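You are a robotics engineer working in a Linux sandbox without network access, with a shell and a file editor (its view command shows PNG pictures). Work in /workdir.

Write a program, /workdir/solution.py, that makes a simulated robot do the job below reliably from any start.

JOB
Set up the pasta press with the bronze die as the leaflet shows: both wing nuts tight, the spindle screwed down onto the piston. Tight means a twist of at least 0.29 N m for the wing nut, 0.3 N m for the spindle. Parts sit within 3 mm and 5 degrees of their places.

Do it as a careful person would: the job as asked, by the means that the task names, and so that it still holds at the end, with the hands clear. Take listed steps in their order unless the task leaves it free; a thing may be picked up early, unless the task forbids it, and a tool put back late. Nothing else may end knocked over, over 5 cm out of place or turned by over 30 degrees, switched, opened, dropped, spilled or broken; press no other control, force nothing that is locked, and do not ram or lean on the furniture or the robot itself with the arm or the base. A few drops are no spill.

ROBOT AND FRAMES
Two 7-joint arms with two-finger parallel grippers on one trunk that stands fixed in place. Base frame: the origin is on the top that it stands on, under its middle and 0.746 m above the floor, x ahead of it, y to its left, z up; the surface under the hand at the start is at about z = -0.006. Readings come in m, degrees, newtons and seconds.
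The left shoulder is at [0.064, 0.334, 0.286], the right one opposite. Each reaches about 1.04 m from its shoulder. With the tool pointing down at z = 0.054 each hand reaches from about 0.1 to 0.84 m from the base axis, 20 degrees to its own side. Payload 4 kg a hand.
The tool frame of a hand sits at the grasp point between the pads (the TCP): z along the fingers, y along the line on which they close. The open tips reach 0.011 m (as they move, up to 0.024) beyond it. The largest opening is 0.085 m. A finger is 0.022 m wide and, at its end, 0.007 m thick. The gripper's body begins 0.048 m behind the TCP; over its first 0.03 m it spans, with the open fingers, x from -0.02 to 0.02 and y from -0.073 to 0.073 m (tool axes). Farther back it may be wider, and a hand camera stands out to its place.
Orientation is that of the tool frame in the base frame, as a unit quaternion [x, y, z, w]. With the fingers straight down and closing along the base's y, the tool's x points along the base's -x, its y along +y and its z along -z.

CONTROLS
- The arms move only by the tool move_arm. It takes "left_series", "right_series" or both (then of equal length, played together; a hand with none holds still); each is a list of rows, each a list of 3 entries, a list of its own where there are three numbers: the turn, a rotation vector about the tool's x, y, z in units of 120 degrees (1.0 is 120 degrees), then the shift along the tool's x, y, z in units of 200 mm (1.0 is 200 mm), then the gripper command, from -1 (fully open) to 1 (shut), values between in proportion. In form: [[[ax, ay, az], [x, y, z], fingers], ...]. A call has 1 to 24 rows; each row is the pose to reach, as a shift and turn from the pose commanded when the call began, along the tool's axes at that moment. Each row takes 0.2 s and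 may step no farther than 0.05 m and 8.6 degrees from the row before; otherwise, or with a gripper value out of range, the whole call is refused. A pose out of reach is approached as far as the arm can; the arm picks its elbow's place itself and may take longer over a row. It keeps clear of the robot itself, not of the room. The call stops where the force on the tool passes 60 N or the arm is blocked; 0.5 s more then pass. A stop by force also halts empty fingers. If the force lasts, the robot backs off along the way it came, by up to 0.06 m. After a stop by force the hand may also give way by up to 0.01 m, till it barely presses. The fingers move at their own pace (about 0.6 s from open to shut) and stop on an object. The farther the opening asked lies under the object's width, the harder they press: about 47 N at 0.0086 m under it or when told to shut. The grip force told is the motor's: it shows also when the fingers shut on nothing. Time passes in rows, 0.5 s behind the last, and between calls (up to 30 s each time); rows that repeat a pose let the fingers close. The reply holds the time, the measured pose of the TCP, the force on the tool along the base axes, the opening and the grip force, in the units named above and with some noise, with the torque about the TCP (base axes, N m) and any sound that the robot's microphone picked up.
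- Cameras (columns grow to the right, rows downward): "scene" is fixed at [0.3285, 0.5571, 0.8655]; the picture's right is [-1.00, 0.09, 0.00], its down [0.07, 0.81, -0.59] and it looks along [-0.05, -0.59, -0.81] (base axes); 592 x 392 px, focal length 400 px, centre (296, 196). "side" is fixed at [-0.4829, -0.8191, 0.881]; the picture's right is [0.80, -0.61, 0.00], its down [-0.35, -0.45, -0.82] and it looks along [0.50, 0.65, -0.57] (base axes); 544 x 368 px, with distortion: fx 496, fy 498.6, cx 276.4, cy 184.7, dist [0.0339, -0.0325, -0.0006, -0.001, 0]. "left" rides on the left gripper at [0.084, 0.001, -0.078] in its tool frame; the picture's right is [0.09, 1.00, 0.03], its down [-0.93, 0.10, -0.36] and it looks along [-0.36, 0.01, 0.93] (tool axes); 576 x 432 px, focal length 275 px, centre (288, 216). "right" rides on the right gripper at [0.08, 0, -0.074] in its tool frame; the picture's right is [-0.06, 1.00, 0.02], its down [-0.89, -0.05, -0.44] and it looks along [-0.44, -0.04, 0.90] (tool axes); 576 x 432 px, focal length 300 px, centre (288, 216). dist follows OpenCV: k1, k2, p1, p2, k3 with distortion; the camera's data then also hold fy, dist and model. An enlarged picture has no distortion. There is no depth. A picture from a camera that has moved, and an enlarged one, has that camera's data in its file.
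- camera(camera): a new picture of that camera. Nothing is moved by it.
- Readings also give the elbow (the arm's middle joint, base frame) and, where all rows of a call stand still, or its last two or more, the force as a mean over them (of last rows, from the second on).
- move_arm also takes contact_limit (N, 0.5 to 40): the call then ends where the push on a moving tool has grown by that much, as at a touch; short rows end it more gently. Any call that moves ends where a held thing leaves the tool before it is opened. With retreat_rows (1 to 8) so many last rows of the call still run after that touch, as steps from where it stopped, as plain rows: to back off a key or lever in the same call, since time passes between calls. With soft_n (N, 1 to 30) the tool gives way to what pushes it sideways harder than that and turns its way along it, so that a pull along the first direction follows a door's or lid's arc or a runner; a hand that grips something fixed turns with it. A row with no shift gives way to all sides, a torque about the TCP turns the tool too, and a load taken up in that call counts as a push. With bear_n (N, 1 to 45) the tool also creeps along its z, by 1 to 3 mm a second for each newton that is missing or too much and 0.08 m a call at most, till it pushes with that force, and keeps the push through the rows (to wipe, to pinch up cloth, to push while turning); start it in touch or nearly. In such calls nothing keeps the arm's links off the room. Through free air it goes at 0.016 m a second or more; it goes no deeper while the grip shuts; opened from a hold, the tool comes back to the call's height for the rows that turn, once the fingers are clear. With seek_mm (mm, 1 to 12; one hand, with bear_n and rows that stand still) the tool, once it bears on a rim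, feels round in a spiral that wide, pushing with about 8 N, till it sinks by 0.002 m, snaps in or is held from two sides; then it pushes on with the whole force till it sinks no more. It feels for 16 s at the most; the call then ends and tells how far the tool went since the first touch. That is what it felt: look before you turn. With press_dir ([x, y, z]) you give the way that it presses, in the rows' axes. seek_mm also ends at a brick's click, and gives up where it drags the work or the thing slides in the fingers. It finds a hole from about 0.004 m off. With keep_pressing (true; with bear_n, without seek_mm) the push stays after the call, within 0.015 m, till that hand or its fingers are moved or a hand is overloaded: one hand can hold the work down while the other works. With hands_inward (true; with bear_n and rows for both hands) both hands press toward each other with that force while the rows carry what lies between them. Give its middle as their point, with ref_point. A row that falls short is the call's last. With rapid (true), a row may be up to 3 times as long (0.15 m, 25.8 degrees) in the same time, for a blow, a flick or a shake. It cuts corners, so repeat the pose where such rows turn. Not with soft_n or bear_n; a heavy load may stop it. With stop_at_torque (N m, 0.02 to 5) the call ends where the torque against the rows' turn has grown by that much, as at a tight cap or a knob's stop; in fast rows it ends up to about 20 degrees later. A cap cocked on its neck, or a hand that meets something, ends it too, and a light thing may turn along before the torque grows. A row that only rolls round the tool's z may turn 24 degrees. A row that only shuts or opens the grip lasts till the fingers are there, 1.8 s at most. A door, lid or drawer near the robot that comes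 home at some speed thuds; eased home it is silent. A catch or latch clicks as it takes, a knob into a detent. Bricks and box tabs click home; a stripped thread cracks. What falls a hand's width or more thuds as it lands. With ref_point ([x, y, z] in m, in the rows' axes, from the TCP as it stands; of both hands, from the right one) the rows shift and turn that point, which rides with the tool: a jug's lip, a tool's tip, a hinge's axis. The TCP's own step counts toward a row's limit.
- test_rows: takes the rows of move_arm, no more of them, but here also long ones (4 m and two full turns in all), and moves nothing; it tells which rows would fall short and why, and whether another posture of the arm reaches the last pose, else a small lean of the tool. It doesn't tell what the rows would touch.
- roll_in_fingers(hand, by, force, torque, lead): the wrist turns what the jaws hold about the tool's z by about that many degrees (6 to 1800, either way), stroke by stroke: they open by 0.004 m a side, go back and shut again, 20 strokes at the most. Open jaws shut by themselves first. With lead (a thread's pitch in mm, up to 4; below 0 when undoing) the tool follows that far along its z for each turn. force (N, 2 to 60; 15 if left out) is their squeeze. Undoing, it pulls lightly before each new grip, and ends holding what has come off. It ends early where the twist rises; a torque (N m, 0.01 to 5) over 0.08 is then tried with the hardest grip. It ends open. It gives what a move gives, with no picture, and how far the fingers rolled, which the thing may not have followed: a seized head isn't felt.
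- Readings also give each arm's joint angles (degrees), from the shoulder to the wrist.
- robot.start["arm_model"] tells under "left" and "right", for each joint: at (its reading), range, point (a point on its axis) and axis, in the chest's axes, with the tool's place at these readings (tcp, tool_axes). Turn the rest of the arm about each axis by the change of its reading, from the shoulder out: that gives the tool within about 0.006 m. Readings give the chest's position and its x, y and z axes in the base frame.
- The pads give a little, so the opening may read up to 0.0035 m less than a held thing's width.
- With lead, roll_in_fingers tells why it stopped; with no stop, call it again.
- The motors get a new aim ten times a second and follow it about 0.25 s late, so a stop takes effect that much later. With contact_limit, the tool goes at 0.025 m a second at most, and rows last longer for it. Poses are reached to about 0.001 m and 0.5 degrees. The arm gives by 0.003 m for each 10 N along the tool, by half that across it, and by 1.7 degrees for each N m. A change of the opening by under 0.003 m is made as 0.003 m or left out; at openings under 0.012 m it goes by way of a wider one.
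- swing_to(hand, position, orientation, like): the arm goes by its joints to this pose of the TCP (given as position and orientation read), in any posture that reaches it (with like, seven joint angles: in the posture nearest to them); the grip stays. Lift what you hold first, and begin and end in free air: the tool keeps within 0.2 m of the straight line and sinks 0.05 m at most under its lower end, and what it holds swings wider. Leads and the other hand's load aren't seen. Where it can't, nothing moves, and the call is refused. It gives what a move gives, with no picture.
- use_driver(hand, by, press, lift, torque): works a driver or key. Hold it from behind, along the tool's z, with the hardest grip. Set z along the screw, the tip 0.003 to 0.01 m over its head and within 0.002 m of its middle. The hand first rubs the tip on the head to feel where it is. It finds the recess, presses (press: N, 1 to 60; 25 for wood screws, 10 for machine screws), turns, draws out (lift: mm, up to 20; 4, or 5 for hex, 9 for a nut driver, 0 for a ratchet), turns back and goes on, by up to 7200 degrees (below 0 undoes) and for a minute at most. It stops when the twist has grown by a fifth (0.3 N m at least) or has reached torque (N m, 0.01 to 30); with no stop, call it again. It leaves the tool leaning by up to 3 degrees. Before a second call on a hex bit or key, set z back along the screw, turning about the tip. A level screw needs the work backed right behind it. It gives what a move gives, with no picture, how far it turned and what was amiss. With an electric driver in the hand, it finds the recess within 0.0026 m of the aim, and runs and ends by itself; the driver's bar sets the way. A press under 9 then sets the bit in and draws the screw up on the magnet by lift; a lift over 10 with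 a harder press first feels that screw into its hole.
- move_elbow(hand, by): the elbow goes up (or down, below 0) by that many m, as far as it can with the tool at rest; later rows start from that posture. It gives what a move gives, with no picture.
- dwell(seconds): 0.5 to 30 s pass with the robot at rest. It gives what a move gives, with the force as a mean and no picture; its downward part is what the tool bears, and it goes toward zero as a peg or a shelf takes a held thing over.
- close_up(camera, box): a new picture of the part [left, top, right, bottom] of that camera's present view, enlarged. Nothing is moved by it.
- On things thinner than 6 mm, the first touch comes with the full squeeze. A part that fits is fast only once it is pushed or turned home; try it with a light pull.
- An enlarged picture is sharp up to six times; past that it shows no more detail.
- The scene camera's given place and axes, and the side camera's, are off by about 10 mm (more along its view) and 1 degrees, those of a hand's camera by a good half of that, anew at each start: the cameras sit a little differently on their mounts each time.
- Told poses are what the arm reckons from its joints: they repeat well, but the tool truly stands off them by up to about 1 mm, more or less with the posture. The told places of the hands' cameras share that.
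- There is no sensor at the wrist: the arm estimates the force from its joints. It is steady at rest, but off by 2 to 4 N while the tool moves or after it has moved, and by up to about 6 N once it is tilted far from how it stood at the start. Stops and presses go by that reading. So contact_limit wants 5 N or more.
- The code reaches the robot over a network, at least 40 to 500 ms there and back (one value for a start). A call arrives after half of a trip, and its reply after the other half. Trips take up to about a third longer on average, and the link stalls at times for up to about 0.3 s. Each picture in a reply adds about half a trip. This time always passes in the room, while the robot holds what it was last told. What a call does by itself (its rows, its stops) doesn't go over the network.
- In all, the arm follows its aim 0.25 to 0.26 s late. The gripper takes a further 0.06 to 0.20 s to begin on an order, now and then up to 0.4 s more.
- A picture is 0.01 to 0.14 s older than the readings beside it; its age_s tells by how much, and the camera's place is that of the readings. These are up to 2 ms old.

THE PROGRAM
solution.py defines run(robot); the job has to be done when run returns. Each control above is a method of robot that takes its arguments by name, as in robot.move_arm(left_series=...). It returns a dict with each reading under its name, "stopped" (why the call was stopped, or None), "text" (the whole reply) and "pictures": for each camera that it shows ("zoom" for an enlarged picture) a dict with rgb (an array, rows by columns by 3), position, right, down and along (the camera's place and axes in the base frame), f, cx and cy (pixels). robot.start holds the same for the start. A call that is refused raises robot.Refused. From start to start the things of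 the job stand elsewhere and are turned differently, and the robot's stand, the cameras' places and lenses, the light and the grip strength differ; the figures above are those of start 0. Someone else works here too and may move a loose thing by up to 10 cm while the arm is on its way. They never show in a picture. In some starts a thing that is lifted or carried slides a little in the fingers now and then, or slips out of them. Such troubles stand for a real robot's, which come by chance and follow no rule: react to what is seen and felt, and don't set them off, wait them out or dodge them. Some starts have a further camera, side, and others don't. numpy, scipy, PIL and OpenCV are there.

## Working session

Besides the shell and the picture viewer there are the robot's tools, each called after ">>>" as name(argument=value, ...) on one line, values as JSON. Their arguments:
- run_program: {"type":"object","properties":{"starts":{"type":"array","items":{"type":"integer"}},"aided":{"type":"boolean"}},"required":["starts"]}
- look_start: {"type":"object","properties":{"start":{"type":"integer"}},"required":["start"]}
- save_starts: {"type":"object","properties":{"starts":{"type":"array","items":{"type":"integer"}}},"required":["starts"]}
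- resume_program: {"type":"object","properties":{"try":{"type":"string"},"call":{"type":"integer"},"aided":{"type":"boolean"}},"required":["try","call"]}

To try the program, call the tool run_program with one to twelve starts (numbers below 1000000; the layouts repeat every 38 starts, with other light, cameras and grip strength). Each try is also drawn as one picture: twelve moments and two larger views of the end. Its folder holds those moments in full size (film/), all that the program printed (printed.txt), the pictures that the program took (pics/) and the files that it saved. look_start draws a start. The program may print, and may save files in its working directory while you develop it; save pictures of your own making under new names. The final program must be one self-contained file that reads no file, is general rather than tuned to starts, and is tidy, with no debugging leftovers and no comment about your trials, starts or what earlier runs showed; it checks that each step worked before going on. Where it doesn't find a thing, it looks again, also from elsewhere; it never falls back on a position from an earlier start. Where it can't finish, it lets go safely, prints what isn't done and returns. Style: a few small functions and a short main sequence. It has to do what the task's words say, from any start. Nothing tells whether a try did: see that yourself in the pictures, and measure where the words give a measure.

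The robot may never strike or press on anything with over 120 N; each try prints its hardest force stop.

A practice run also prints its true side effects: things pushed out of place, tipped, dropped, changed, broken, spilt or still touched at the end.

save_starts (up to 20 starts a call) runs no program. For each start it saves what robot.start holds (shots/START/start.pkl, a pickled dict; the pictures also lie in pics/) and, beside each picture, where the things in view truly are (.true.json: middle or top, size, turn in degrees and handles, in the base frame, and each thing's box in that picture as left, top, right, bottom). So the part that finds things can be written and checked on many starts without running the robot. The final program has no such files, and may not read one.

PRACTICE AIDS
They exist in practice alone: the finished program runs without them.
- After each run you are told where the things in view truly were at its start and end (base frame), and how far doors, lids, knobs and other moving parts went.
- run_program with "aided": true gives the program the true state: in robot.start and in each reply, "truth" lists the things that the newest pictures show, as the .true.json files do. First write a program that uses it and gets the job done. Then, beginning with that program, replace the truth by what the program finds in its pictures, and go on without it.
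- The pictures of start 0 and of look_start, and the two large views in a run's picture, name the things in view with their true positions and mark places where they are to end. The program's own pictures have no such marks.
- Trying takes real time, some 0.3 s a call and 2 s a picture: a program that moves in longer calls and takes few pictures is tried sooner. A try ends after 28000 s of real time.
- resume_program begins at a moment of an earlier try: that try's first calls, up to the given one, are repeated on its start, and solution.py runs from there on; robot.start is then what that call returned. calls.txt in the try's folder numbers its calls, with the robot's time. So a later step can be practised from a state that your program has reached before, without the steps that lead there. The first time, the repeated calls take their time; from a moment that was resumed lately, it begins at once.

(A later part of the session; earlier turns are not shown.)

```bash
cd /workdir; cat src/f_handling.py
```

```text
# ---------------------------------------------------------------- handling

ANY_WAY = range(0, 360, 15)

# Leans of the hand from a part's axis: all of them, and those at which the camera sees the part's top.
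ANY_LEAN, LEANS_IN_SIGHT = range(-135, 136, 5), range(-25, 136, 5)


@dataclass
class Hold:
    """Where a part may be held, in millimetres.

    The tips go past the level by the bite. The hand takes any of the spins round the part, and then the offset.
    """
    level: float
    bite: float
    width: float
    spins: tuple = (90, 270)
    offset: np.ndarray = field(default_factory=shift)


NUT_HUB, WING_TIPS, ONE_WING = Hold(7, 3, 17, (0, 180)), Hold(18, 7, 41), Hold(18, 4, 3.4, (0, 180), shift(-0.01))
SPINDLE_HUB, SHAFT = Hold(80, 9, 26, (0, 180)), [Hold(52, 6, 15), Hold(43, 2.5, 15)]
HOLDS = {
    "bronze die": [Hold(10, 4, 50, ANY_WAY)],
    "barrel": [Hold(66, 10, 56, ANY_WAY)],
    "piston": [Hold(29, 8, 14, ANY_WAY)],
    "yoke": [Hold(7, 4, 44, (0, 180)), Hold(22, 7, 30, ANY_WAY)],
    "wing nut": [WING_TIPS, NUT_HUB, ONE_WING],
    "spindle": [SPINDLE_HUB, *SHAFT],
}
TOPPLED_HOLDS = {
    "barrel": [Hold(45, 10, 54), *(Hold(38, -14, 76, ANY_WAY, turn("z", 90 * s)) for s in BOTH)],
    "yoke": [Hold(27, 6, 30), Hold(32, 6, 30), Hold(32, 4, 30, (70, 110, 250, 290))],
    "wing nut": [WING_TIPS, Hold(13, 4, 41), Hold(13, 2, 41)],
    "spindle": [*SHAFT, Hold(50, 3, 15, (78, 102, 258, 282))],
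}

# The hand stays within MOST_LEAN of straight down. A part set down at a slight tilt settles by itself.
MOST_LEAN, SLIGHT_TILT = 56, 22


def is_handy(pose):
    return tilt(pose) > 180 - MOST_LEAN


def release_opening(width):
    """On a wide part the fingertips toe in and keep hold like tongs, unless they are opened far."""
    return min(max(width + 0.008, 2 * width - 0.01), FULLY_OPEN)


@dataclass
class Grasp:
    """An arm's TCP in the frame of a part, and the part's width there."""
    arm: Arm
    pose: np.ndarray
    width: float

    @property
    def opening(self):
        return self.width + 0.012

    def room(self, thing_pose, obstacles, opening):
        """The hand's clearance on a part at that pose, and on its way to it and up from it."""
        pose = thing_pose @ self.pose
        way = [p for back in (0.012, 0.045, 0.1) for p in (pose @ shift(z=-back), shift(z=back) @ pose)]
        if not (is_handy(pose) and all(map(self.arm.reaches, [pose, *way]))):
            return 0.0
        least = min(gap(hand_shape(width).at(pose), obstacles) for width in (self.width, opening))
        return 0.0 if least < 0.7 * MM else min(0.015, 8 * least, *(gap(hand_shape(opening).at(p), obstacles) for p in way))

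    def merit(self, thing_pose, obstacles, opening):
        """More for room, easy reach and an upright hand; 0 where the grasp is not possible."""
        room, pose = self.room(thing_pose, obstacles, opening), thing_pose @ self.pose
        if room < 0.004:
            return 0.0
        _, reach, _, _, _, roll = self.arm.polar(pose)
        return room / 0.004 - abs(reach - 0.42) / 0.15 - abs(roll) / 400 + tilt(pose) / 10

    def best_goal(self, goals, obstacles):
        """The goal at which this grasp has most merit, or None."""
        merits = [self.merit(goal, obstacles, release_opening(self.width)) for goal in goals]
        return goals[np.argmax(merits)] if any(merits) else None


def rolled(thing):
    """How far a lying thing has rolled about its own axis."""
    return np.degrees(np.arctan2(*thing.pose[2, :2])) if is_lying(thing) else 0


def grasps(arms, thing, hold, leans):
    level, bite, width = np.array([hold.level, hold.bite, hold.width]) * MM * thing.size
    for lean, spin in itertools.product(leans, hold.spins):
        pose = shift(z=level) @ turn("zy", spin - rolled(thing), 180 + lean) @ shift(z=bite - finger_reach(width)) @ hold.offset
        square = abs(pose[2, 1] * pose[2, 2]) < 0.01
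        if square and is_handy(thing.pose @ pose) and gap(hand_shape(width + 0.003).at(pose), [thing.at(shift())]) > 0.5 * MM:
            yield from (Grasp(arm, pose, width) for arm in arms)


def holds(bench, thing):
    if tilt(thing.pose) > 45:
        return TOPPLED_HOLDS[thing.name]
    among_pegs = thing.name == "wing nut" and thing.pose[2, 3] > bench.stand.pose[2, 3] + 0.02
    return [WING_TIPS, ONE_WING] if among_pegs else HOLDS[thing.name]


def plan(bench, thing, goals, leans):
    """The thing, the best grasp that brings it to one of the goals, and that goal; or None."""
    obstacles = bench.obstacles(thing)
    for hold in holds(bench, thing):
        options = [(grasp.merit(thing.pose, obstacles, grasp.opening), grasp) for grasp in grasps(bench.arms, thing, hold, leans)]
        for merit, grasp in sorted(options, key=lambda option: -option[0]):
            if merit and (goal := grasp.best_goal(goals, obstacles)) is not None:
                stops = [shift(z=up) @ pose @ grasp.pose for pose in (thing.pose, goal) for up in (0.1, 0, 0.1)]
                if bench.can_follow(grasp.arm, *stops):
                    return thing, grasp, goal
    return None


def seize(thing, grasp):
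    """Goes the last short way to a thing and shuts the fingers on it."""
    arm = grasp.arm
    arm.go(line(arm.pose, thing.pose @ grasp.pose, 0.004), contact_limit=TOUCH)
    arm.set_grip(grasp.width - 0.01)
    if abs(arm.opening - grasp.width) > 0.004:
        raise Trouble(f"the fingers missed the {thing.name}")
    arm.load = thing.at(inv(arm.pose) @ thing.pose)


def approach(bench, thing, grasp):
    """Comes up to a thing, looking again at each stage; tells whether there is still room for the grasp."""
    def has_room(slack):
        if not bench.refit(thing, [arm.sight(thing)], 0, slack, 0.0005):
            raise Trouble(f"the {thing.name} is no longer where it was")
        return gap(arm.hand.at(thing.pose @ grasp.pose), bench.obstacles(thing)) > 0

    arm = grasp.arm
    bench.travel(arm, thing.pose @ grasp.pose @ shift(z=-0.08), grasp.opening)
    if not has_room(0.008):
        return False
    arm.go(line(arm.pose, thing.pose @ grasp.pose @ shift(z=-0.03), 0.015))
    return has_room(0.003)


def pick(bench, thing, grasp):
    seize(thing, grasp)
    bench.loose.remove(thing)
    lift(bench, grasp.arm)
    check_load(grasp.arm, 0.005)


def lift(bench, arm):
    """Raises the load a little: straight up if there is room, else away from what is near."""
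    def room(way):
        return min(0.01, *(gap(body.at(way @ body.pose), bench.obstacles()) for body in (arm.hand, arm.carried)))

    way = max((shift(x, y, 0.04) for x, y in itertools.product((0, 0.01, -0.01), repeat=2)), key=room)
    arm.go(line(arm.pose, way @ arm.pose, 0.012))


def check_load(arm, slack):
    """Notes how the load sits in the fingers; tells whether it was seen there."""
    thing = arm.carried
    lean = np.degrees(np.arctan2(*arm.load.pose[[0, 2], 2]))
    pivot = arm.pose @ shift(z=finger_reach(arm.opening) - 0.005) @ turn("y", lean)
    seen = recognise(thing, [arm.sight(thing)], [0.003, 0.001, 0.0015, 0.5, 3, 5], slack, pivot)
    arm.load.pose = inv(arm.pose) @ thing.pose
    return seen


def hover(bench, arm, goal):
    """Carries the load to a pose in the air; tells whether it was seen there."""
    bench.travel(arm, shift(z=0.02) @ goal @ inv(arm.load.pose))
    check_load(arm, 0.012)
    for _ in range(3):
        arm.go([goal @ inv(arm.load.pose)])
        seen = check_load(arm, 0.003)
        if tilt(inv(goal) @ arm.carried.pose) < 1.5:
            break
    return seen


def lower(arm, depth):
    """Sinks gently, or rises, till something holds the load back."""
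    arm.run(line(arm.aim, shift(z=-depth) @ arm.aim, 1.3 * MM), contact_limit=TOUCH)


def withdraw(arm, distance=0.045):
    arm.set_grip(release_opening(arm.opening) if arm.load else arm.opening + 0.008)
    arm.load = None
    arm.run(line(arm.pose, arm.pose @ shift(z=-distance), 0.012))


def let_go(arm):
    thing = arm.carried
    withdraw(arm)
    return thing


def free_spots(bench, thing):
    """The few places on the table that have the most room round them."""
    spots = np.array(list(itertools.product(np.arange(0.1, 0.5, 0.01), np.arange(-0.3, 0.3, 0.01), bench.stand.pose[2:3, 3])))
    room = np.min([other.distance(spots + [0, 0, up]) - up / 2
                   for other in bench.obstacles(thing)[1:] for up in (0.005, 0.12)], axis=0)
    strain = np.max([abs(norm((spots - arm.shoulder)[:, :2], axis=1) - 0.42) for arm in bench.arms], axis=0)
    worth = np.minimum(room, 0.12) - 0.2 * strain
    for _ in range(4):
        spot = spots[worth.argmax()]
        worth[norm(spots - spot, axis=1) < 0.1] = -1
        yield spot


def poses_on(spot, thing, angle):
    face = resting(thing, angle) @ turn("z", rolled(thing))
    return [shift(*spot) @ turn("z", spin) @ face for spin in ANY_WAY]


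def put_down(bench, arm, goal):
    hover(bench, arm, shift(z=0.005) @ goal)
    lower(arm, 0.015)
    bench.loose.append(let_go(arm))
    if tilt(goal) > 1:
        bench.locate(bench.loose[-1])


def set_aside(bench, arm):
    grasp = Grasp(arm, inv(arm.load.pose), arm.opening)
    for spot, angle in itertools.product(free_spots(bench, arm.load), resting_tilts(arm.load)):
        if (goal := grasp.best_goal(poses_on(spot, arm.load, angle), bench.obstacles())) is not None:
            return put_down(bench, arm, goal)
    raise Trouble(f"there is no place for the {arm.load.name}")


def recover(bench):
    """Frees both hands: what they still carry is put down on the table."""
    for arm in bench.arms:
        if arm.load and arm.opening > max(arm.grip + 0.004, MM):
            set_aside(bench, arm)
        elif arm.load:
            bench.loose.append(arm.carried)
            arm.load = None
        elif arm.grip < FULLY_OPEN:
            withdraw(arm)


def plan_standing(bench, thing, spot):
    """A move that leaves a thing upright on that spot, or None."""
    move = plan(bench, thing, poses_on(spot, thing, 0), LEANS_IN_SIGHT if thing.name == "spindle" else ANY_LEAN)
    if not move and thing.name in ("yoke", "wing nut"):
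        move = plan(bench, thing, poses_on(spot, thing, SLIGHT_TILT), ANY_LEAN)
    return move


def plan_lying(bench, thing, spot, angle):
    """A move that lays a toppled thing on that spot, if it can so that it may be stood up next; or None."""
    if tilt(thing.pose) > 135:
        goals = [pose @ turn("z", spin) for pose in poses_on(spot, thing, angle + SLIGHT_TILT) for spin in (0, 180)]
    else:
        goals = [pose for pose in poses_on(spot, thing, angle)[::3] if plan_standing(bench, thing.at(pose), spot)]
    return plan(bench, thing, goals, ANY_LEAN)


def stopovers(bench, thing):
    """Moves that bring a thing nearer to standing where it can be gripped from above."""
    spots = list(free_spots(bench, thing))
    yield from (plan_standing(bench, thing, spot) for spot in spots)
    if tilt(thing.pose) > 45:
        yield from (plan_lying(bench, thing, spot, angle) for spot in spots for angle in resting_tilts(thing) if 45 < angle < 135)


def first(moves):
    return next(filter(None, moves), None)


def take(bench, name, goals):
    """Picks up a part from straight above, if need be after moving it; gives the arm and the goal that suits it."""
    for _ in range(8):
        direct = first(plan(bench, thing, goals, [0]) for thing in bench.named(name))
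        move = direct or first(move for thing in bench.named(name) for move in stopovers(bench, thing))
        if not move:
            break
        thing, grasp, goal = move
        if approach(bench, thing, grasp):
            pick(bench, thing, grasp)
            if direct:
                return grasp.arm, goal
            put_down(bench, grasp.arm, goal)
    raise Trouble(f"the {name} cannot be gripped")
```

```bash
cd /workdir; cat src/g_job.py; cat build.py; cat ed.py
```

```text
# ---------------------------------------------------------------- the job

# The level on the stand at which a part comes to rest, how far it dips in on its way there, and its possible turns.
SEATS = {
    "bronze die": (51, 5, ANY_WAY),
    "barrel": (56, 9, ANY_WAY),
    "piston": (108, 24, ANY_WAY),
    "yoke": (132, 22, (0, 180)),
    "wing nut": (152.5, 1, ANY_WAY),
    "spindle": (163, 1, ANY_WAY),
}
ROD_SPACING, PISTON_HEIGHT = 56, 36

# Places in the list of the parts that are built in.
YOKE, FIRST_NUT, SECOND_NUT, SPINDLE = 3, 4, 5, 6

# The pitch of each thread, and a hold on the hub, in which the wings or the bar bear on the fingers if it slips.
THREADS = {"wing nut": (1.5 * MM, NUT_HUB), "spindle": (4 * MM, SPINDLE_HUB)}
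MOST_ROLL = 135

# Twists in N m. The arm only estimates them from its joints, so TIGHT lies well over what the job asks.
SNUG, TIGHT = 0.4, 0.8

# Pushes in N.
GENTLE, FIRM = 12, 45


def press(arm, poses, force, **options):
    """Bears down through the poses, and eases off again."""
    arm.run(poses, bear_n=force, **options)
    arm.run([arm.aim] * 6, bear_n=6)


def line_up(bench, arm, goal, height):
    """Holds the load at that height over its goal, by a look at both; gives the goal as seen from there."""
    if not hover(bench, arm, shift(z=height) @ goal):
        raise Trouble(f"the {arm.load.name} has slipped")
    stand = bench.stand.at(bench.stand.pose)
    if fit(stand, [arm.look()], [0.002, 0.002], 0.002, [arm.carried, *bench.built]) > SEEN:
        goal = stand.pose @ inv(bench.stand.pose) @ goal
    arm.go([shift(z=height) @ goal @ inv(arm.load.pose)])
    return goal


def seat(bench, arm, goal):
    """Brings the load home, or starts it on its thread; if that fails, it is lifted off again.

    A piston that sticks on its way is left there, as it would lift the barrel.
    """
    def rest():
        return arm.carried.pose[2, 3] - goal[2, 3]

    name = arm.load.name
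    dip = SEATS[name][1] * bench.stand.size * MM
    force, leeway = (FIRM, 0.8 * dip) if name == "piston" else (GENTLE, 3.5 * MM)
    goal = line_up(bench, arm, goal, dip + 4 * MM)
    lower(arm, dip + 12 * MM)
    for push in range(3):
        if rest() > 2 * MM:
            search = {"seek_mm": 4} if push == 1 and rest() > 0.8 * dip else {}
            press(arm, [arm.aim] * 24, force, **search)
    if rest() > leeway:
        arm.go(line(arm.aim, shift(z=dip + 4 * MM) @ arm.aim, 0.005))
    elif name in THREADS:
        arm.twist(MOST_ROLL - arm.roll(arm.pose), 8, arm.load.pose @ turn("x", 180), bear_n=9, stop_at_torque=SNUG)
        lower(arm, -0.008)
    return rest() < leeway


def both_sides(bench, arm, part):
    return [bench.view([arm], part.middle(), 0.25, yaw, -10, 0.16) for yaw in (180, 0)]


def is_home(part, goal):
    x, y, z = (part.pose - goal)[:3, 3]
    return np.hypot(x, y) < 3 * MM and -20 * MM < z < 3 * MM and tilt(part.pose) < 4


def put_in(bench, name, goals):
    """Fetches a part and leaves it at one of the goals; gives the arm and the part."""
    arm, goal = take(bench, name, goals)
    if name in THREADS:
        goal = min(goals, key=lambda goal: (arm.roll(goal @ inv(arm.load.pose)) + MOST_ROLL) % 360)
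    if not any(seat(bench, arm, goal) for _ in range(3)):
        raise Trouble(f"the {name} does not go home")
    bench.loose.append(part := let_go(arm))
    if name not in THREADS:
        part.pose = goal
    return arm, part


def tamp(bench, piston, goal):
    """Presses a sticking piston home with the shut fingertips, leading its stem to the middle."""
    top = piston.spot(z=PISTON_HEIGHT)[:3, 3]
    arm = bench.arms_for(top)[0]
    bench.travel(arm, pointing_down(top + [0, 0, finger_reach(0) + 0.006], 120 * arm.sign), 0)
    lower(arm, 0.012)
    press(arm, [shift(*share * (goal[:2, 3] - top[:2])) @ arm.aim for share in np.linspace(0, 1, 24)], FIRM)
    withdraw(arm)
    piston.pose = goal
    return arm, piston


def install(bench, name, side=0):
    """Puts a part in its place and looks whether it sits there."""
    level, dip, spins = SEATS[name]
    goals = [bench.stand.spot(ROD_SPACING * side, 0, level) @ turn("z", spin) for spin in spins]
    part = min(bench.named(name), key=lambda thing: apart(thing.pose, goals[0]))
    if not is_home(part, goals[0]):
        sticks = name == "piston" and apart(part.pose, goals[0]) < 0.9 * dip * MM
        arm, part = tamp(bench, part, goals[0]) if sticks else put_in(bench, name, goals)
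        if not (bench.refit_along(part, both_sides(bench, arm, part), np.arange(0, dip, 8) * MM) and is_home(part, goals[0])):
            raise Trouble(f"the {name} is not seated")
    bench.loose.remove(part)
    bench.built.append(part)


def stack(bench, *names):
    """Installs those of the parts that are not in place yet, one on the other."""
    for name in names[len(bench.built):]:
        install(bench, name)


def review(bench):
    """Counts the topmost part as loose again if a mishap has knocked it out of its seat."""
    exposed = all(norm((thing.middle() - bench.stand.middle())[:2]) > 0.06 for thing in bench.loose)
    if exposed and bench.built and bench.built[-1].name in ("bronze die", "barrel"):
        part = bench.built[-1]
        goal, pictures = part.pose, both_sides(bench, bench.arms_for(part.middle())[0], part)
        if not (bench.refit(part, pictures, 3) and is_home(part, goal)):
            bench.loose.append(bench.built.pop())
            bench.locate(part)


def gauge(bench, arm, part):
    """Looks how far a threaded part has still to go: all three end level with the yoke's top."""
    yoke = bench.built[YOKE]
    pictures = both_sides(bench, arm, part)
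    if not (bench.refit(yoke, pictures, 1) and bench.refit(part, pictures, 0, spins=ALL_SPINS)):
        raise Trouble(f"the {part.name} is not on its thread")
    return part.pose[2, 3] - yoke.spot(z=TOPS["yoke"])[2, 3]


def wind(bench, arm, part, angle, step, torque):
    """Turns a part down its thread, stroke by stroke; tells whether the twist reached that torque on the way."""
    pitch, hold = THREADS[part.name]
    part.pose = shift(*part.pose[:3, 3]) @ turn("z", to_vector(part.pose)[5])
    for stroke in range(int(angle / 180) + 3):
        grasp = min(grasps([arm], part, hold, [0]), key=lambda g: (arm.roll(part.pose @ g.pose) + MOST_ROLL) % 360)
        if stroke:
            arm.twist(arm.roll(part.pose @ grasp.pose) - arm.roll(arm.pose), 23)
        else:
            bench.travel(arm, shift(z=0.03) @ part.pose @ grasp.pose, grasp.opening)
        seize(part, grasp)
        roll = arm.roll(arm.pose)
        stopped = arm.twist(min(angle, MOST_ROLL - roll), step, bear_n=5, stop_at_torque=torque)
        reached = "torque" in str(stopped) and "torque" in str(arm.twist(15, 1, stop_at_torque=torque))
        turned = arm.roll(arm.pose) - roll
        part.pose, angle = part.pose @ turn("z", -turned) @ shift(z=-pitch * turned / 360), angle - turned
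        withdraw(arm, 0.03)
        if reached or angle < 10:
            return reached
    return False


def run_down(bench, index):
    """Screws a part down till it all but touches; one nut tightened alone would cock the yoke."""
    part = bench.built[index]
    arm = bench.arms_for(part.middle())[0]
    snug = False
    for _ in range(5):
        height = gauge(bench, arm, part)
        angle = 360 * height / THREADS[part.name][0] - 90
        if angle < 60 or (snug and height < 2 * MM):
            return
        snug = wind(bench, arm, part, angle * (0.75 if angle > 720 else 1), 15, SNUG)
    raise Trouble(f"the {part.name} does not run down its thread")


def tighten(bench, index):
    part = bench.built[index]
    arm = bench.arms_for(part.middle())[0]
    run_down(bench, index)
    if not wind(bench, arm, part, 720, 2, TIGHT) or abs(gauge(bench, arm, part)) > 2.5 * MM:
        raise Trouble(f"the {part.name} does not come tight on its seat")


def find_parts(bench):
    bench.loose.clear()
    for arm in bench.arms:
        arm.swing(bench.rest(arm))
    bench.find_stand()
    bench.take_stock()
    bench.find_nuts()


STEPS = [
    ("find the parts", find_parts),
    ("put in the bronze die", stack, "bronze die"),
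    ("put on the barrel", stack, "bronze die", "barrel"),
    ("push in the piston", stack, "bronze die", "barrel", "piston"),
    ("put on the yoke", install, "yoke"),
    ("start the first wing nut", install, "wing nut", 1),
    ("run down the first wing nut", run_down, FIRST_NUT),
    ("start the second wing nut", install, "wing nut", -1),
    ("tighten the second wing nut", tighten, SECOND_NUT),
    ("tighten the first wing nut", tighten, FIRST_NUT),
    ("start the spindle", install, "spindle"),
    ("tighten the spindle", tighten, SPINDLE),
]


def attempt(robot, bench, step, *arguments):
    """Tries a step several times; after each failure the hands are freed and its parts are sought again."""
    for tries in range(8):
        try:
            if tries:
                recover(bench)
                for thing in bench.loose:
                    if thing.name in arguments:
                        bench.locate(thing)
                review(bench)
            step(bench, *arguments)
            return True
        except (Trouble, robot.Refused) as trouble:
            print("Trouble:", trouble)
    return False


def stand_clear(bench):
    for arm in bench.arms:
        if arm.load:
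            lower(arm, arm.pose[2, 3])
            withdraw(arm)
        bench.park(arm)


def run(robot):
    bench = Bench(robot)
    steps = list(STEPS)
    while steps and attempt(robot, bench, *steps[0][1:]):
        steps.pop(0)
    attempt(robot, bench, recover)
    attempt(robot, bench, stand_clear)
    print("Not done: " + "; ".join(step[0] for step in steps) if steps else "The press is set up.")


import sys,glob
parts=sorted(glob.glob('/workdir/src/[a-w]_*.py'))+[f'/workdir/src/{n}.py' for n in sys.argv[1:]]
open('/workdir/solution.py','w').write(''.join(open(p).read() for p in parts).rstrip()+'\n')
def sub(path,a,b,n=1):
    path='/workdir/src/'+path+'.py'; s=open(path).read(); assert s.count(a)>=1,(path,a); open(path,'w').write(s.replace(a,b) if n==0 else s.replace(a,b,n))
def cut(path,a,z,b):
    """replace from a up to (not including) z"""
    path='/workdir/src/'+path+'.py'; s=open(path).read(); i=s.index(a); j=s.index(z,i+1); open(path,'w').write(s[:i]+b+s[j:])
```

```bash
cd /workdir; cat pl.py; cat src/dev.py; cat t_stand.py t_stock.py; cat st2.py; ls; ls runs 2>/dev/null | tail -5
```

```text
"""offline planner test: pl.py SEED(0 = true places) layouts..."""
from off import *
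import off,re
from multiprocessing import Pool
N={'bronze die':'bronze die','loaded barrel':'barrel','parts block':'block','piston':'piston','spindle':'spindle','steel ribbon die':'steel die','wing nut':'wing nut','yoke':'yoke'}
ST={s:v[0] for s,v in pickle.load(open('cal.pkl','rb')).items()}; LF={}; SP={}
for f in sorted(glob.glob('runs/*/printed.txt')):
    s=int(re.search(r'start(\d+)',f)[1])%38; best=0
    for l in open(f):
        if m:=re.match(r'\s+fit#5 stand p.*q=([\d.]+) \[(.*?) yaw (.*?) tilt',l): ST[s]=shift(*np.array(m[2].split(),float)/1e3)@turn('z',float(m[3]))
ST.update(pickle.load(open('st2.pkl','rb')))
class Fake:
    class Refused(Exception): pass
    def __init__(s): s.start=pickle.load(open('shots/0/start.pkl','rb'))
    def test_rows(s,**k): return {'text':''}
LOGS=[]
def put(arm,p): arm.reply=dict(arm.reply); arm.reply[arm.side+'_position']=p[:3,3]; arm.reply[arm.side+'_orientation']=Rotation.from_matrix(p[:3,:3]).as_quat(); arm.last_aim=p; arm.reply[arm.side+'_gripper_width']=arm.grip+.01*bool(arm.load)
def run_(arm,poses,**k):
    if len(poses)>8 and not k:
        bodies=[hand_shape(arm.opening if arm.load else arm.grip)]+[arm.load]*bool(arm.load)
        g=min((gap(b.at(p@b.pose),[o]),o.name) for p in poses[3:] for b in bodies for o in B.obstacles()); bad=sum(not arm.reaches(p) for p in poses)
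        if g[0]<.008 or bad: LOGS.append(f"(fly {g[0]*1e3:.0f} {g[1]} unreach {bad})")
    put(arm,poses[-1])
Arm.run=run_; Arm.swing=lambda a,p:put(a,p); Arm.sight=lambda *a:None; Bench.refit=Bench.locate=lambda *a:True; off.check_load=lambda *a:True
def seize_(t,g):
    a=g.arm; a.grip=g.width-.01; a.load=t.at(inv(g.pose)); put(a,t.pose@g.pose)
    LOGS.append(f"{a.side[0]}{180-tilt(t.pose@g.pose):.0f}"+(f"w{g.width*1e3:.0f}" if t.name=='yoke' else ''))
off.seize=seize_
_pd=put_down
def pd(b,a,g): LOGS.append(f"->{g[0,3]*100:.0f},{g[1,3]*100:.0f}"+(f'T{tilt(g):.0f}' if tilt(g)>1 else '')); _pd(b,a,g); b.loose[-1].pose=g@inv(resting(b.loose[-1],22)) if 1<tilt(g)<45 else g@inv(resting(b.loose[-1],108))@resting(b.loose[-1],86) if abs(tilt(g)-108)<1 else g
off.put_down=pd
def make(s):
    b=Bench(Fake()); T=truth(s); blk=[t for t in T if t['name']=='parts block'][0]; size=blk['size'][0]/.19; z=blk['foot_top_z'][0]
    b.stand=Thing('stand',ST[s].copy(),size); b.stand.pose[2,3]=z
    lf=[t for t in T if t['name']=='leaflet'][0]; L=Thing('leaflet',turn('z',lf['yaw']+90),lf['size'][0]/.4); c=Thing('leaflet',size=L.size).middle()
    L.pose=shift(*lf['centre'][:2],z)@L.pose@shift(-c[0],-c[1]); b.fixed=[b.stand,L]
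    for t in T:
        if t['name'] in N:
            th=Thing(N[t['name']],shift(*t['centre'][:2],t['foot_top_z'][0])@turn('z',t['yaw']),size)
            if t['tilt']>20: th.pose=shift(*t['centre'])@turn('zx',t['yaw'],86)@shift(z=-.045*size)
            b.loose.append(th)
    for a in b.arms: a.swing(b.rest(a))
    return b
def one(a):
    global B
    seed,s=a; B=b=make(s); rng=np.random.default_rng(seed*100+s); out=[]; t0=time.time()
    for name,side in [('bronze die',0),('barrel',0),('piston',0),('yoke',0),('wing nut',1),('wing nut',-1),('spindle',0)]:
        LOGS.clear(); th=b.named(name)[0]
        for k in range(50*(seed>0)):
            an=rng.uniform(0,6.3); d=rng.uniform(.05,.1); m=th.middle(); n=th.at(shift(d*np.cos(an),d*np.sin(an),(b.stand.pose-th.pose)[2,3]*(name=='wing nut'))@shift(*m)@turn('z',rng.uniform(-20,20))@shift(*-m)@th.pose)
            if 50<=seed<100: n=th.at(shift(*m)@shift(*rng.uniform(-.02,.02,2)*(name!='wing nut'))@turn('z',rng.uniform(0,360))@shift(*-m)@th.pose)
            if 50<=seed<100 and name=='wing nut': th.pose=n.pose; break
            if seed>=100 and name in FALLEN: n.pose=shift(*n.middle()[:2],b.stand.pose[2,3])@turn('z',rng.uniform(0,360))@resting(n,rng.choice(FALLEN[name]) if name!='spindle' else 86)@turn('z',rng.uniform(-19,19)*(name=='wing nut'))
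            if gap(n,b.others(th))>.02 and gap(n,[Thing("trunk")])>.02 and n.middle()[0]>.03: th.pose=n.pose; break
        level,dip,spins=SEATS[name]; goals=[b.stand.spot(ROD_SPACING*side,0,level)@turn('z',x) for x in spins]; m=th.middle()
        try:
            arm,goal=take(b,name,goals); hover(b,arm,shift(z=(dip+4)*MM)@goal); p=let_go(arm); p.pose=goal; b.built.append(p)
        except Trouble as e: LOGS.append(f'FAIL@{m[0]*1e3:.0f},{m[1]*1e3:.0f} {str(e)[-12:]}'); [b.loose.append(let_go(a)) for a in b.arms if a.load]; th=b.named(name)[0]; b.loose.remove(th); th.pose=goals[0]; b.built.append(th)
        out.append(name[:2]+':'+' '.join(LOGS))
    return f"{seed}/{s} {time.time()-t0:.0f}s "+' | '.join(out)
if __name__=='__main__':
    jobs=[(int(k),int(s)) for k in sys.argv[1].split(',') for s in (sys.argv[2:] or sorted(ST))]
    for r in Pool(2).imap(one,jobs): print(r,flush=True)


# ---- dev hooks
import pickle, time, os
LOG=[]; FITS=[]; T0=time.time()
def V(p):
    v=to_vector(p); yaw=np.degrees(np.arctan2(p[1,0],p[0,0])); return f"[{v[0]*1e3:.1f} {v[1]*1e3:.1f} {v[2]*1e3:.1f} yaw {yaw:.1f} tilt {tilt(p):.1f}]"
_pi=Picture.__init__
def _pinit(self,data,arm):
    _pi(self,data,arm); self.n=len(LOG)
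    LOG.append(dict({k:v for k,v in data.items() if k!='rgb'},jpg=cv2.imencode('.png',data['rgb'])[1],side=arm.side,reply={k:v for k,v in arm.reply.items() if k not in('pictures','text','arm_model')},err=arm.camera_error))
Picture.__init__=_pinit
def TT(t): return (t.name,t.pose.copy(),t.size)
_fit=fit
def fit(thing,pictures,freedom,slack,others=(),pivot=None):
    p0=thing.pose; rec=dict(thing=TT(thing),pics=[p.n for p in pictures],freedom=freedom,slack=slack,others=[TT(o) for o in others if o.name in SHAPES],pivot=pivot)
    q=_fit(thing,pictures,freedom,slack,others,pivot); rec.update(out=TT(thing),q=q); FITS.append(rec)
    print(f"   fit#{len(FITS)-1} {thing.name} p{[p.n for p in pictures]} q={q:.2f} {V(thing.pose)} moved {((thing.pose-p0)[:3,3]*1e3).round(1)} s={thing.size:.3f}")
    return q
_find=Map.find
def _f(self,thing,*a,**k):
    t=time.time(); r=_find(self,thing,*a,**k); print(f"   find {thing.name} {r[0]:.2f} {V(r[1].pose)} {time.time()-t:.1f}s"); return r
Map.find=_f
class Spy:
    def __init__(s,r): s._r=r; s.n=0; s.t=0; s.side='left'
    def __getattr__(s,k):
        f=getattr(s._r,k)
        if k in('start','Refused'): return f
        def g(**kw):
            s.n+=1; r=f(**kw); s.t=r.get('time',s.t)
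            opts={a:b for a,b in kw.items() if not a.endswith('series')}
            if k in('move_arm','roll_in_fingers','dwell') and (opts or r['stopped'] or 'sound' in r['text'] or len(kw.get('left_series') or kw.get('right_series'))==1 and 'holds_tight' in [f.name for f in __import__('traceback').extract_stack()]):
                side=kw.get('hand') or ('left' if 'left_series' in kw else 'right' if 'right_series' in kw else s.side); s.side=side
                p=make_pose(r[side+'_position'],Rotation.from_quat(r[side+'_orientation']))
                extra={a:b for a,b in r.items() if not a.startswith(('left','right','chest','text','pictures','time','stopped','truth'))}
                print(f"   c{s.n} t{s.t:.0f} {side[0]} {opts} {V(p)} F{r[side+'_wrist_force']} T{r[side+'_torque']} w{r[side+'_gripper_width']*1e3:.1f} g{r[side+'_grasp_force']}",(r['stopped'] or '')[:90],extra or '')
            if k=='test_rows' and 'short' in r['text']: print('   ',r['text'])
            return r
        return g
_ar=Arm.run
def _arun(self,poses,**o):
    r=_ar(self,poses,**o)
    if not o and (r or apart(self.pose,poses[-1])>.002):
        t=self.reply['text']; print(f"   SHORT c{SPY.n} {self.side} want {V(poses[-1])} is {V(self.pose)} q{self.reading('joint angles').round()} model{self.joints_for(self.pose).round()} F{self.reading('wrist_force')} | {t[:t.find('time')][:200]!r}")
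    return r
Arm.run=_arun
SNAP={}; BENCH=[]
_bi=Bench.__init__
def _binit(self,robot): _bi(self,robot); BENCH.append(self)
Bench.__init__=_binit
def snap():
    b=BENCH[-1]
    SNAP[SPY.n]=dict(fixed=[TT(t) for t in b.fixed],built=[TT(t) for t in b.built],loose=[TT(t) for t in b.loose],arms=[(a.camera_error,a.offset,a.grip,a.load and TT(a.load),a.mount,a.focal) for a in b.arms])
def restore(robot):
    import base64
    S,st=pickle.loads(base64.b64decode(STATE)); SPY.n=CALL
    b=Bench(type('R',(),dict(start=st)))
    b.fixed,b.built,b.loose=([Thing(*t) for t in S[k]] for k in('fixed','built','loose')); b.stand=b.fixed[0]
    for a,(a.camera_error,a.cast,a.grip,l,a.mount,a.focal) in zip(b.arms,S['arms']): a.load=l and Thing(*l); a.offset=np.eye(4) if a.cast is None else a.cast; a.robot=robot; a.reply=robot.start
    SPY.start=st
    return b
def _wrap(name):
    f=globals().get(name)
    if not f: return
    def sh(a): return f"{a.name}{V(a.pose)}" if isinstance(a,Thing) else f"grasp {a.arm.side} w{a.width*1e3:.0f} {V(a.pose)}" if type(a).__name__=='Grasp' else V(a) if getattr(a,'shape',0)==(4,4) else ' '.join(map(sh,a)) if isinstance(a,tuple) else f"{a:.5f}" if isinstance(a,float) else str(a) if isinstance(a,(str,int,bool,np.bool_)) or a is None else ''
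    def g(*a,**k):
        print(f"> {name} c{SPY.n} t{SPY.t:.0f} r{time.time()-T0:.0f}",sh(a)); snap(); r=f(*a,**k); snap()
        if r is not None: print(f"< {name}",sh(r))
        return r
    globals()[name]=g
for _n in 'pick seat let_go put_down install recover gauge wind run_down tighten'.split(): _wrap(_n)
STEPS=[(s[0],globals()[s[1].__name__],*s[2:]) for s in STEPS]
_run=run
def run(robot):
    global SPY
    SPY=Spy(robot)
    np.set_printoptions(suppress=True,linewidth=200)
    try: _run(SPY)
    except Exception:
        import traceback; print('CRASH',traceback.format_exc())
    finally:
        st=dict(SPY.start); st['pictures']={k:v for k,v in st['pictures'].items() if k in('left','right')}
        pickle.dump(dict(start=st,pics=LOG,fits=FITS,snap=SNAP),open('log.pkl','wb'))
        for t in BENCH[-1].built: print('BUILT',t.name,apply(inv(BENCH[-1].stand.frame),t.pose[:3,3]).round(1),round(tilt(t.pose),1))
        print('END',f"c{SPY.n} t{SPY.t:.0f} r{time.time()-T0:.0f} cpu{time.process_time():.0f} mem{__import__('resource').getrusage(0).ru_maxrss//1024}")
        print(' '*2500)
from off import *
from multiprocessing import Pool
def one(run):
    arms,P=load(run,only=range(9)); P=P[:9]
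    if not load.fits or load.fits[0]['pics']!=list(range(9)): return run+' skip'
    a=P[0].arm; out=run
    for sizes in ([1.0],(0.94,0.97,1.0,1.03,1.06)):
        a.camera_error=np.eye(4); m=Map(P[:2],np.array([.3,-.1,-.005*(len(sizes)>1)]),(0.22,0.45),0.003)
        sc,st=max((m.find(Thing('stand',size=s),faces(Thing('stand'))) for s in sizes),key=lambda f:f[0]); s0=st.size; p0=st.pose
        qs=[fit(st,P,[0.02,0.02,0.01,0,0,5,.03]+[0.005]*3+[0.6]*3,sl) for sl in (0.018,0.008,0.004)]
        out+=f" | {sc:.2f} s{s0:.2f}->{st.size:.3f} dyaw{to_vector(inv(p0)@st.pose)[5]:.0f} q"+' '.join(f'{q:.2f}' for q in qs)
    return out
if __name__=='__main__':
    for r in Pool(2).imap(one,sys.argv[1:]): print(r,flush=True)
from off import *
import multiprocessing as mp, os
def one(run):
    try: arms,P=load(run,range(16,24))
    except Exception as e: return run+' none'
    S=load.D['snap']
    if not S: return run+' none'
    s=S[min(S)]
    b=Bench.__new__(Bench); b.fixed,b.built,old=([Thing(*t) for t in s[k]] for k in('fixed','built','loose')); b.stand=b.fixed[0]; b.loose=[]
    for a,r in zip(('left','right'),s['arms']): arms[a].camera_error=r[0]
    table=Map(P[16:24],b.stand.pose[:3,3],(0.36,0.6),0.002)
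    b.survey=lambda:table
    b.take_stock(); out=f"{run} leaf {V(inv(b.table.pose)@b.fixed[1].pose)[:12]}"
    T=truth(int(run.split('start')[1])%38)
    for i,t in enumerate(b.loose):
        oth=b.fixed+b.loose[:i]
        s1,_=table.find(t,faces(t),oth); s2,f2=table.find(t,faces(t),oth+[Thing('x',shift(*t.middle()),solids=[rod(110 if t.name=='block' else 50,0,1)])])
        e=min((norm(t.middle()[:2]-x['centre'][:2]),x['name']) for x in T)
        out+=f" | {t.name[:6]} {s1:.2f}/{s2:.2f}"+(f" !{e[1]} {e[0]*1e3:.0f}" if e[0]>.02 or t.name.split()[0] not in e[1] else '')
    return out
if __name__=='__main__':
    for r in mp.Pool(2,maxtasksperchild=1).imap(one,[os.path.basename(x) for x in sys.argv[1:]]): print(r,flush=True)
"""stand poses of layouts from final-build runs (pics only) -> st2.pkl"""
from off import *
import json,os
def pics(run,names):
    st=pickle.load(open(f'shots/{int(run.split("start")[1])%38}/start.pkl','rb')); a=Arm(types.SimpleNamespace(start=st),'left'); out=[]
    for n in names:
        d=json.load(open(f'runs/{run}/pics/{n}.json')); d['rgb']=cv2.imread(f'runs/{run}/pics/{n}.png')[...,::-1].copy()
        p=told_pose(d)@inv(a.mount); a.reply=dict(a.reply,left_position=p[:3,3],left_orientation=Rotation.from_matrix(p[:3,:3]).as_quat()); out.append(Picture(d,a))
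    return out
if __name__=='__main__':
  R=pickle.load(open('st2.pkl','rb')) if os.path.exists('st2.pkl') else {}
  for run in sys.argv[1:]:
    s=int(run.split('start')[1])%38; names=sorted((os.path.basename(f)[:-5] for f in glob.glob(f'runs/{run}/pics/*.json') if '/000' not in f),key=lambda n:int(n.split('_')[0]))[:9]
    P=pics(run,names); st=find_sized(Map(P[:2],np.array(SEARCH_MIDDLE),SEARCH_REACH,.003),'stand',np.arange(.94,1.07,.03))
    for sl in (.018,.008,.004): q=fit(st,P[2:],[.02,.02,.01,0,0,5,.03]+[.005]*3+[.6]*3,sl)
    R[s]=st.pose; print(s,names[:2],V(st.pose),round(q,2))
  pickle.dump(R,open('st2.pkl','wb'))
__pycache__
build.py
cal.pkl
calq.py
conv.py
dist.py
e1.py
ed.py
g0.py
g1.py
g2.py
g3.py
geo.py
lg.sh
lib0.py
lib1.py
mg.py
mont.py
multi.py
off.py
pics
pl.py
q.py
refit.py
res.sh
runs
shots
slips.py
sm.sh
solution.py
src
src_029
st.py
st2.pkl
st2.py
start0
state.py
t1.py
t2.py
t3.py
t4.py
t5.py
t6.py
t7.py
t8.py
t_46.py
t_d.py
t_find.py
t_h.py
t_in.py
t_lying.py
t_n.py
t_pi.py
t_snap.py
t_sp.py
t_stand.py
t_stock.py
t_why.py
t_yaw.py
tr.py
v
x0.pkl
x1.pkl
062_start23
062_start24
062_start25
062_start26
062_start27
```

```bash
cd /workdir; cat sm.sh lg.sh; ls shots/21 shots/21/pics
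```

```text
#!/bin/bash
# short summary of runs: sm.sh 028
for d in /workdir/runs/$1*; do echo "== $(basename $d)"; grep "Trouble\|CRASH\|Error\|^END\|Not done\|set up\|seek_mm\|< seat False\|sound\|left the tool" $d/printed.txt | sed "s/ F\[.*g[0-9.]* / /; s/stopped in row [0-9]* ([a-z]* hand)://; s/{'bear_n': \([0-9]*\), 'seek_mm': 4}/seek\1/" | cut -c1-150; grep "^< gauge" $d/printed.txt | awk '{printf "%.2f ",$3*1000} END{print ""}'; grep ^BUILT $d/printed.txt | cut -c7- | tr -s ' ' | tr '\n' ';'; echo; done
#!/bin/bash
# compact log view (runs of fits on the same pictures are folded to the best): lg.sh RUN [extra grep -v pattern]
python3 - /workdir/runs/$1/printed.txt <<'P' | grep -v "find \|stand p\|^  File\|^    [a-z~^ ]\|^< plan\|^> let_go\|^> plan${2:+\\|$2}" | sed "s/stopped in row \([0-9]*\) ([a-z]* hand): the force on the tool changed.*/STOP\1/; s/ s=[01]\.[0-9]*//; s/{'contact_limit': 8}/cl/; s/ yaw / y/g; s/ tilt / t/g; s/{'bear_n': 5, 'stop_at_torque': /b/; s/{'stop_at_torque': /s/; s/stopped in row \([0-9]*\) ([a-z]* hand): the torque grew.*/TORQ\1/" | tr -s ' ' | cut -c1-170
import sys,re,itertools
def key(l):
    m=re.match(r'\s+fit#\d+ (.*? p\[.*?\]) q=',l); return m[1] if m else object()
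for k,g in itertools.groupby(open(sys.argv[1]),key):
    g=list(g); best=g[0]
    if len(g)>1:
        q=lambda l:float(re.search(r'q=([-\d.]+)',l)[1])
        for l in g:
            if q(l)>q(best)+.02: best=l
    print(best,end='')
P
shots/21:
pics
start.pkl

shots/21/pics:
000_left.json
000_left.png
000_left.true.json
000_right.json
000_right.png
000_right.true.json
000_scene.json
000_scene.png
000_scene.true.json
000_side.json
000_side.png
000_side.true.json
```

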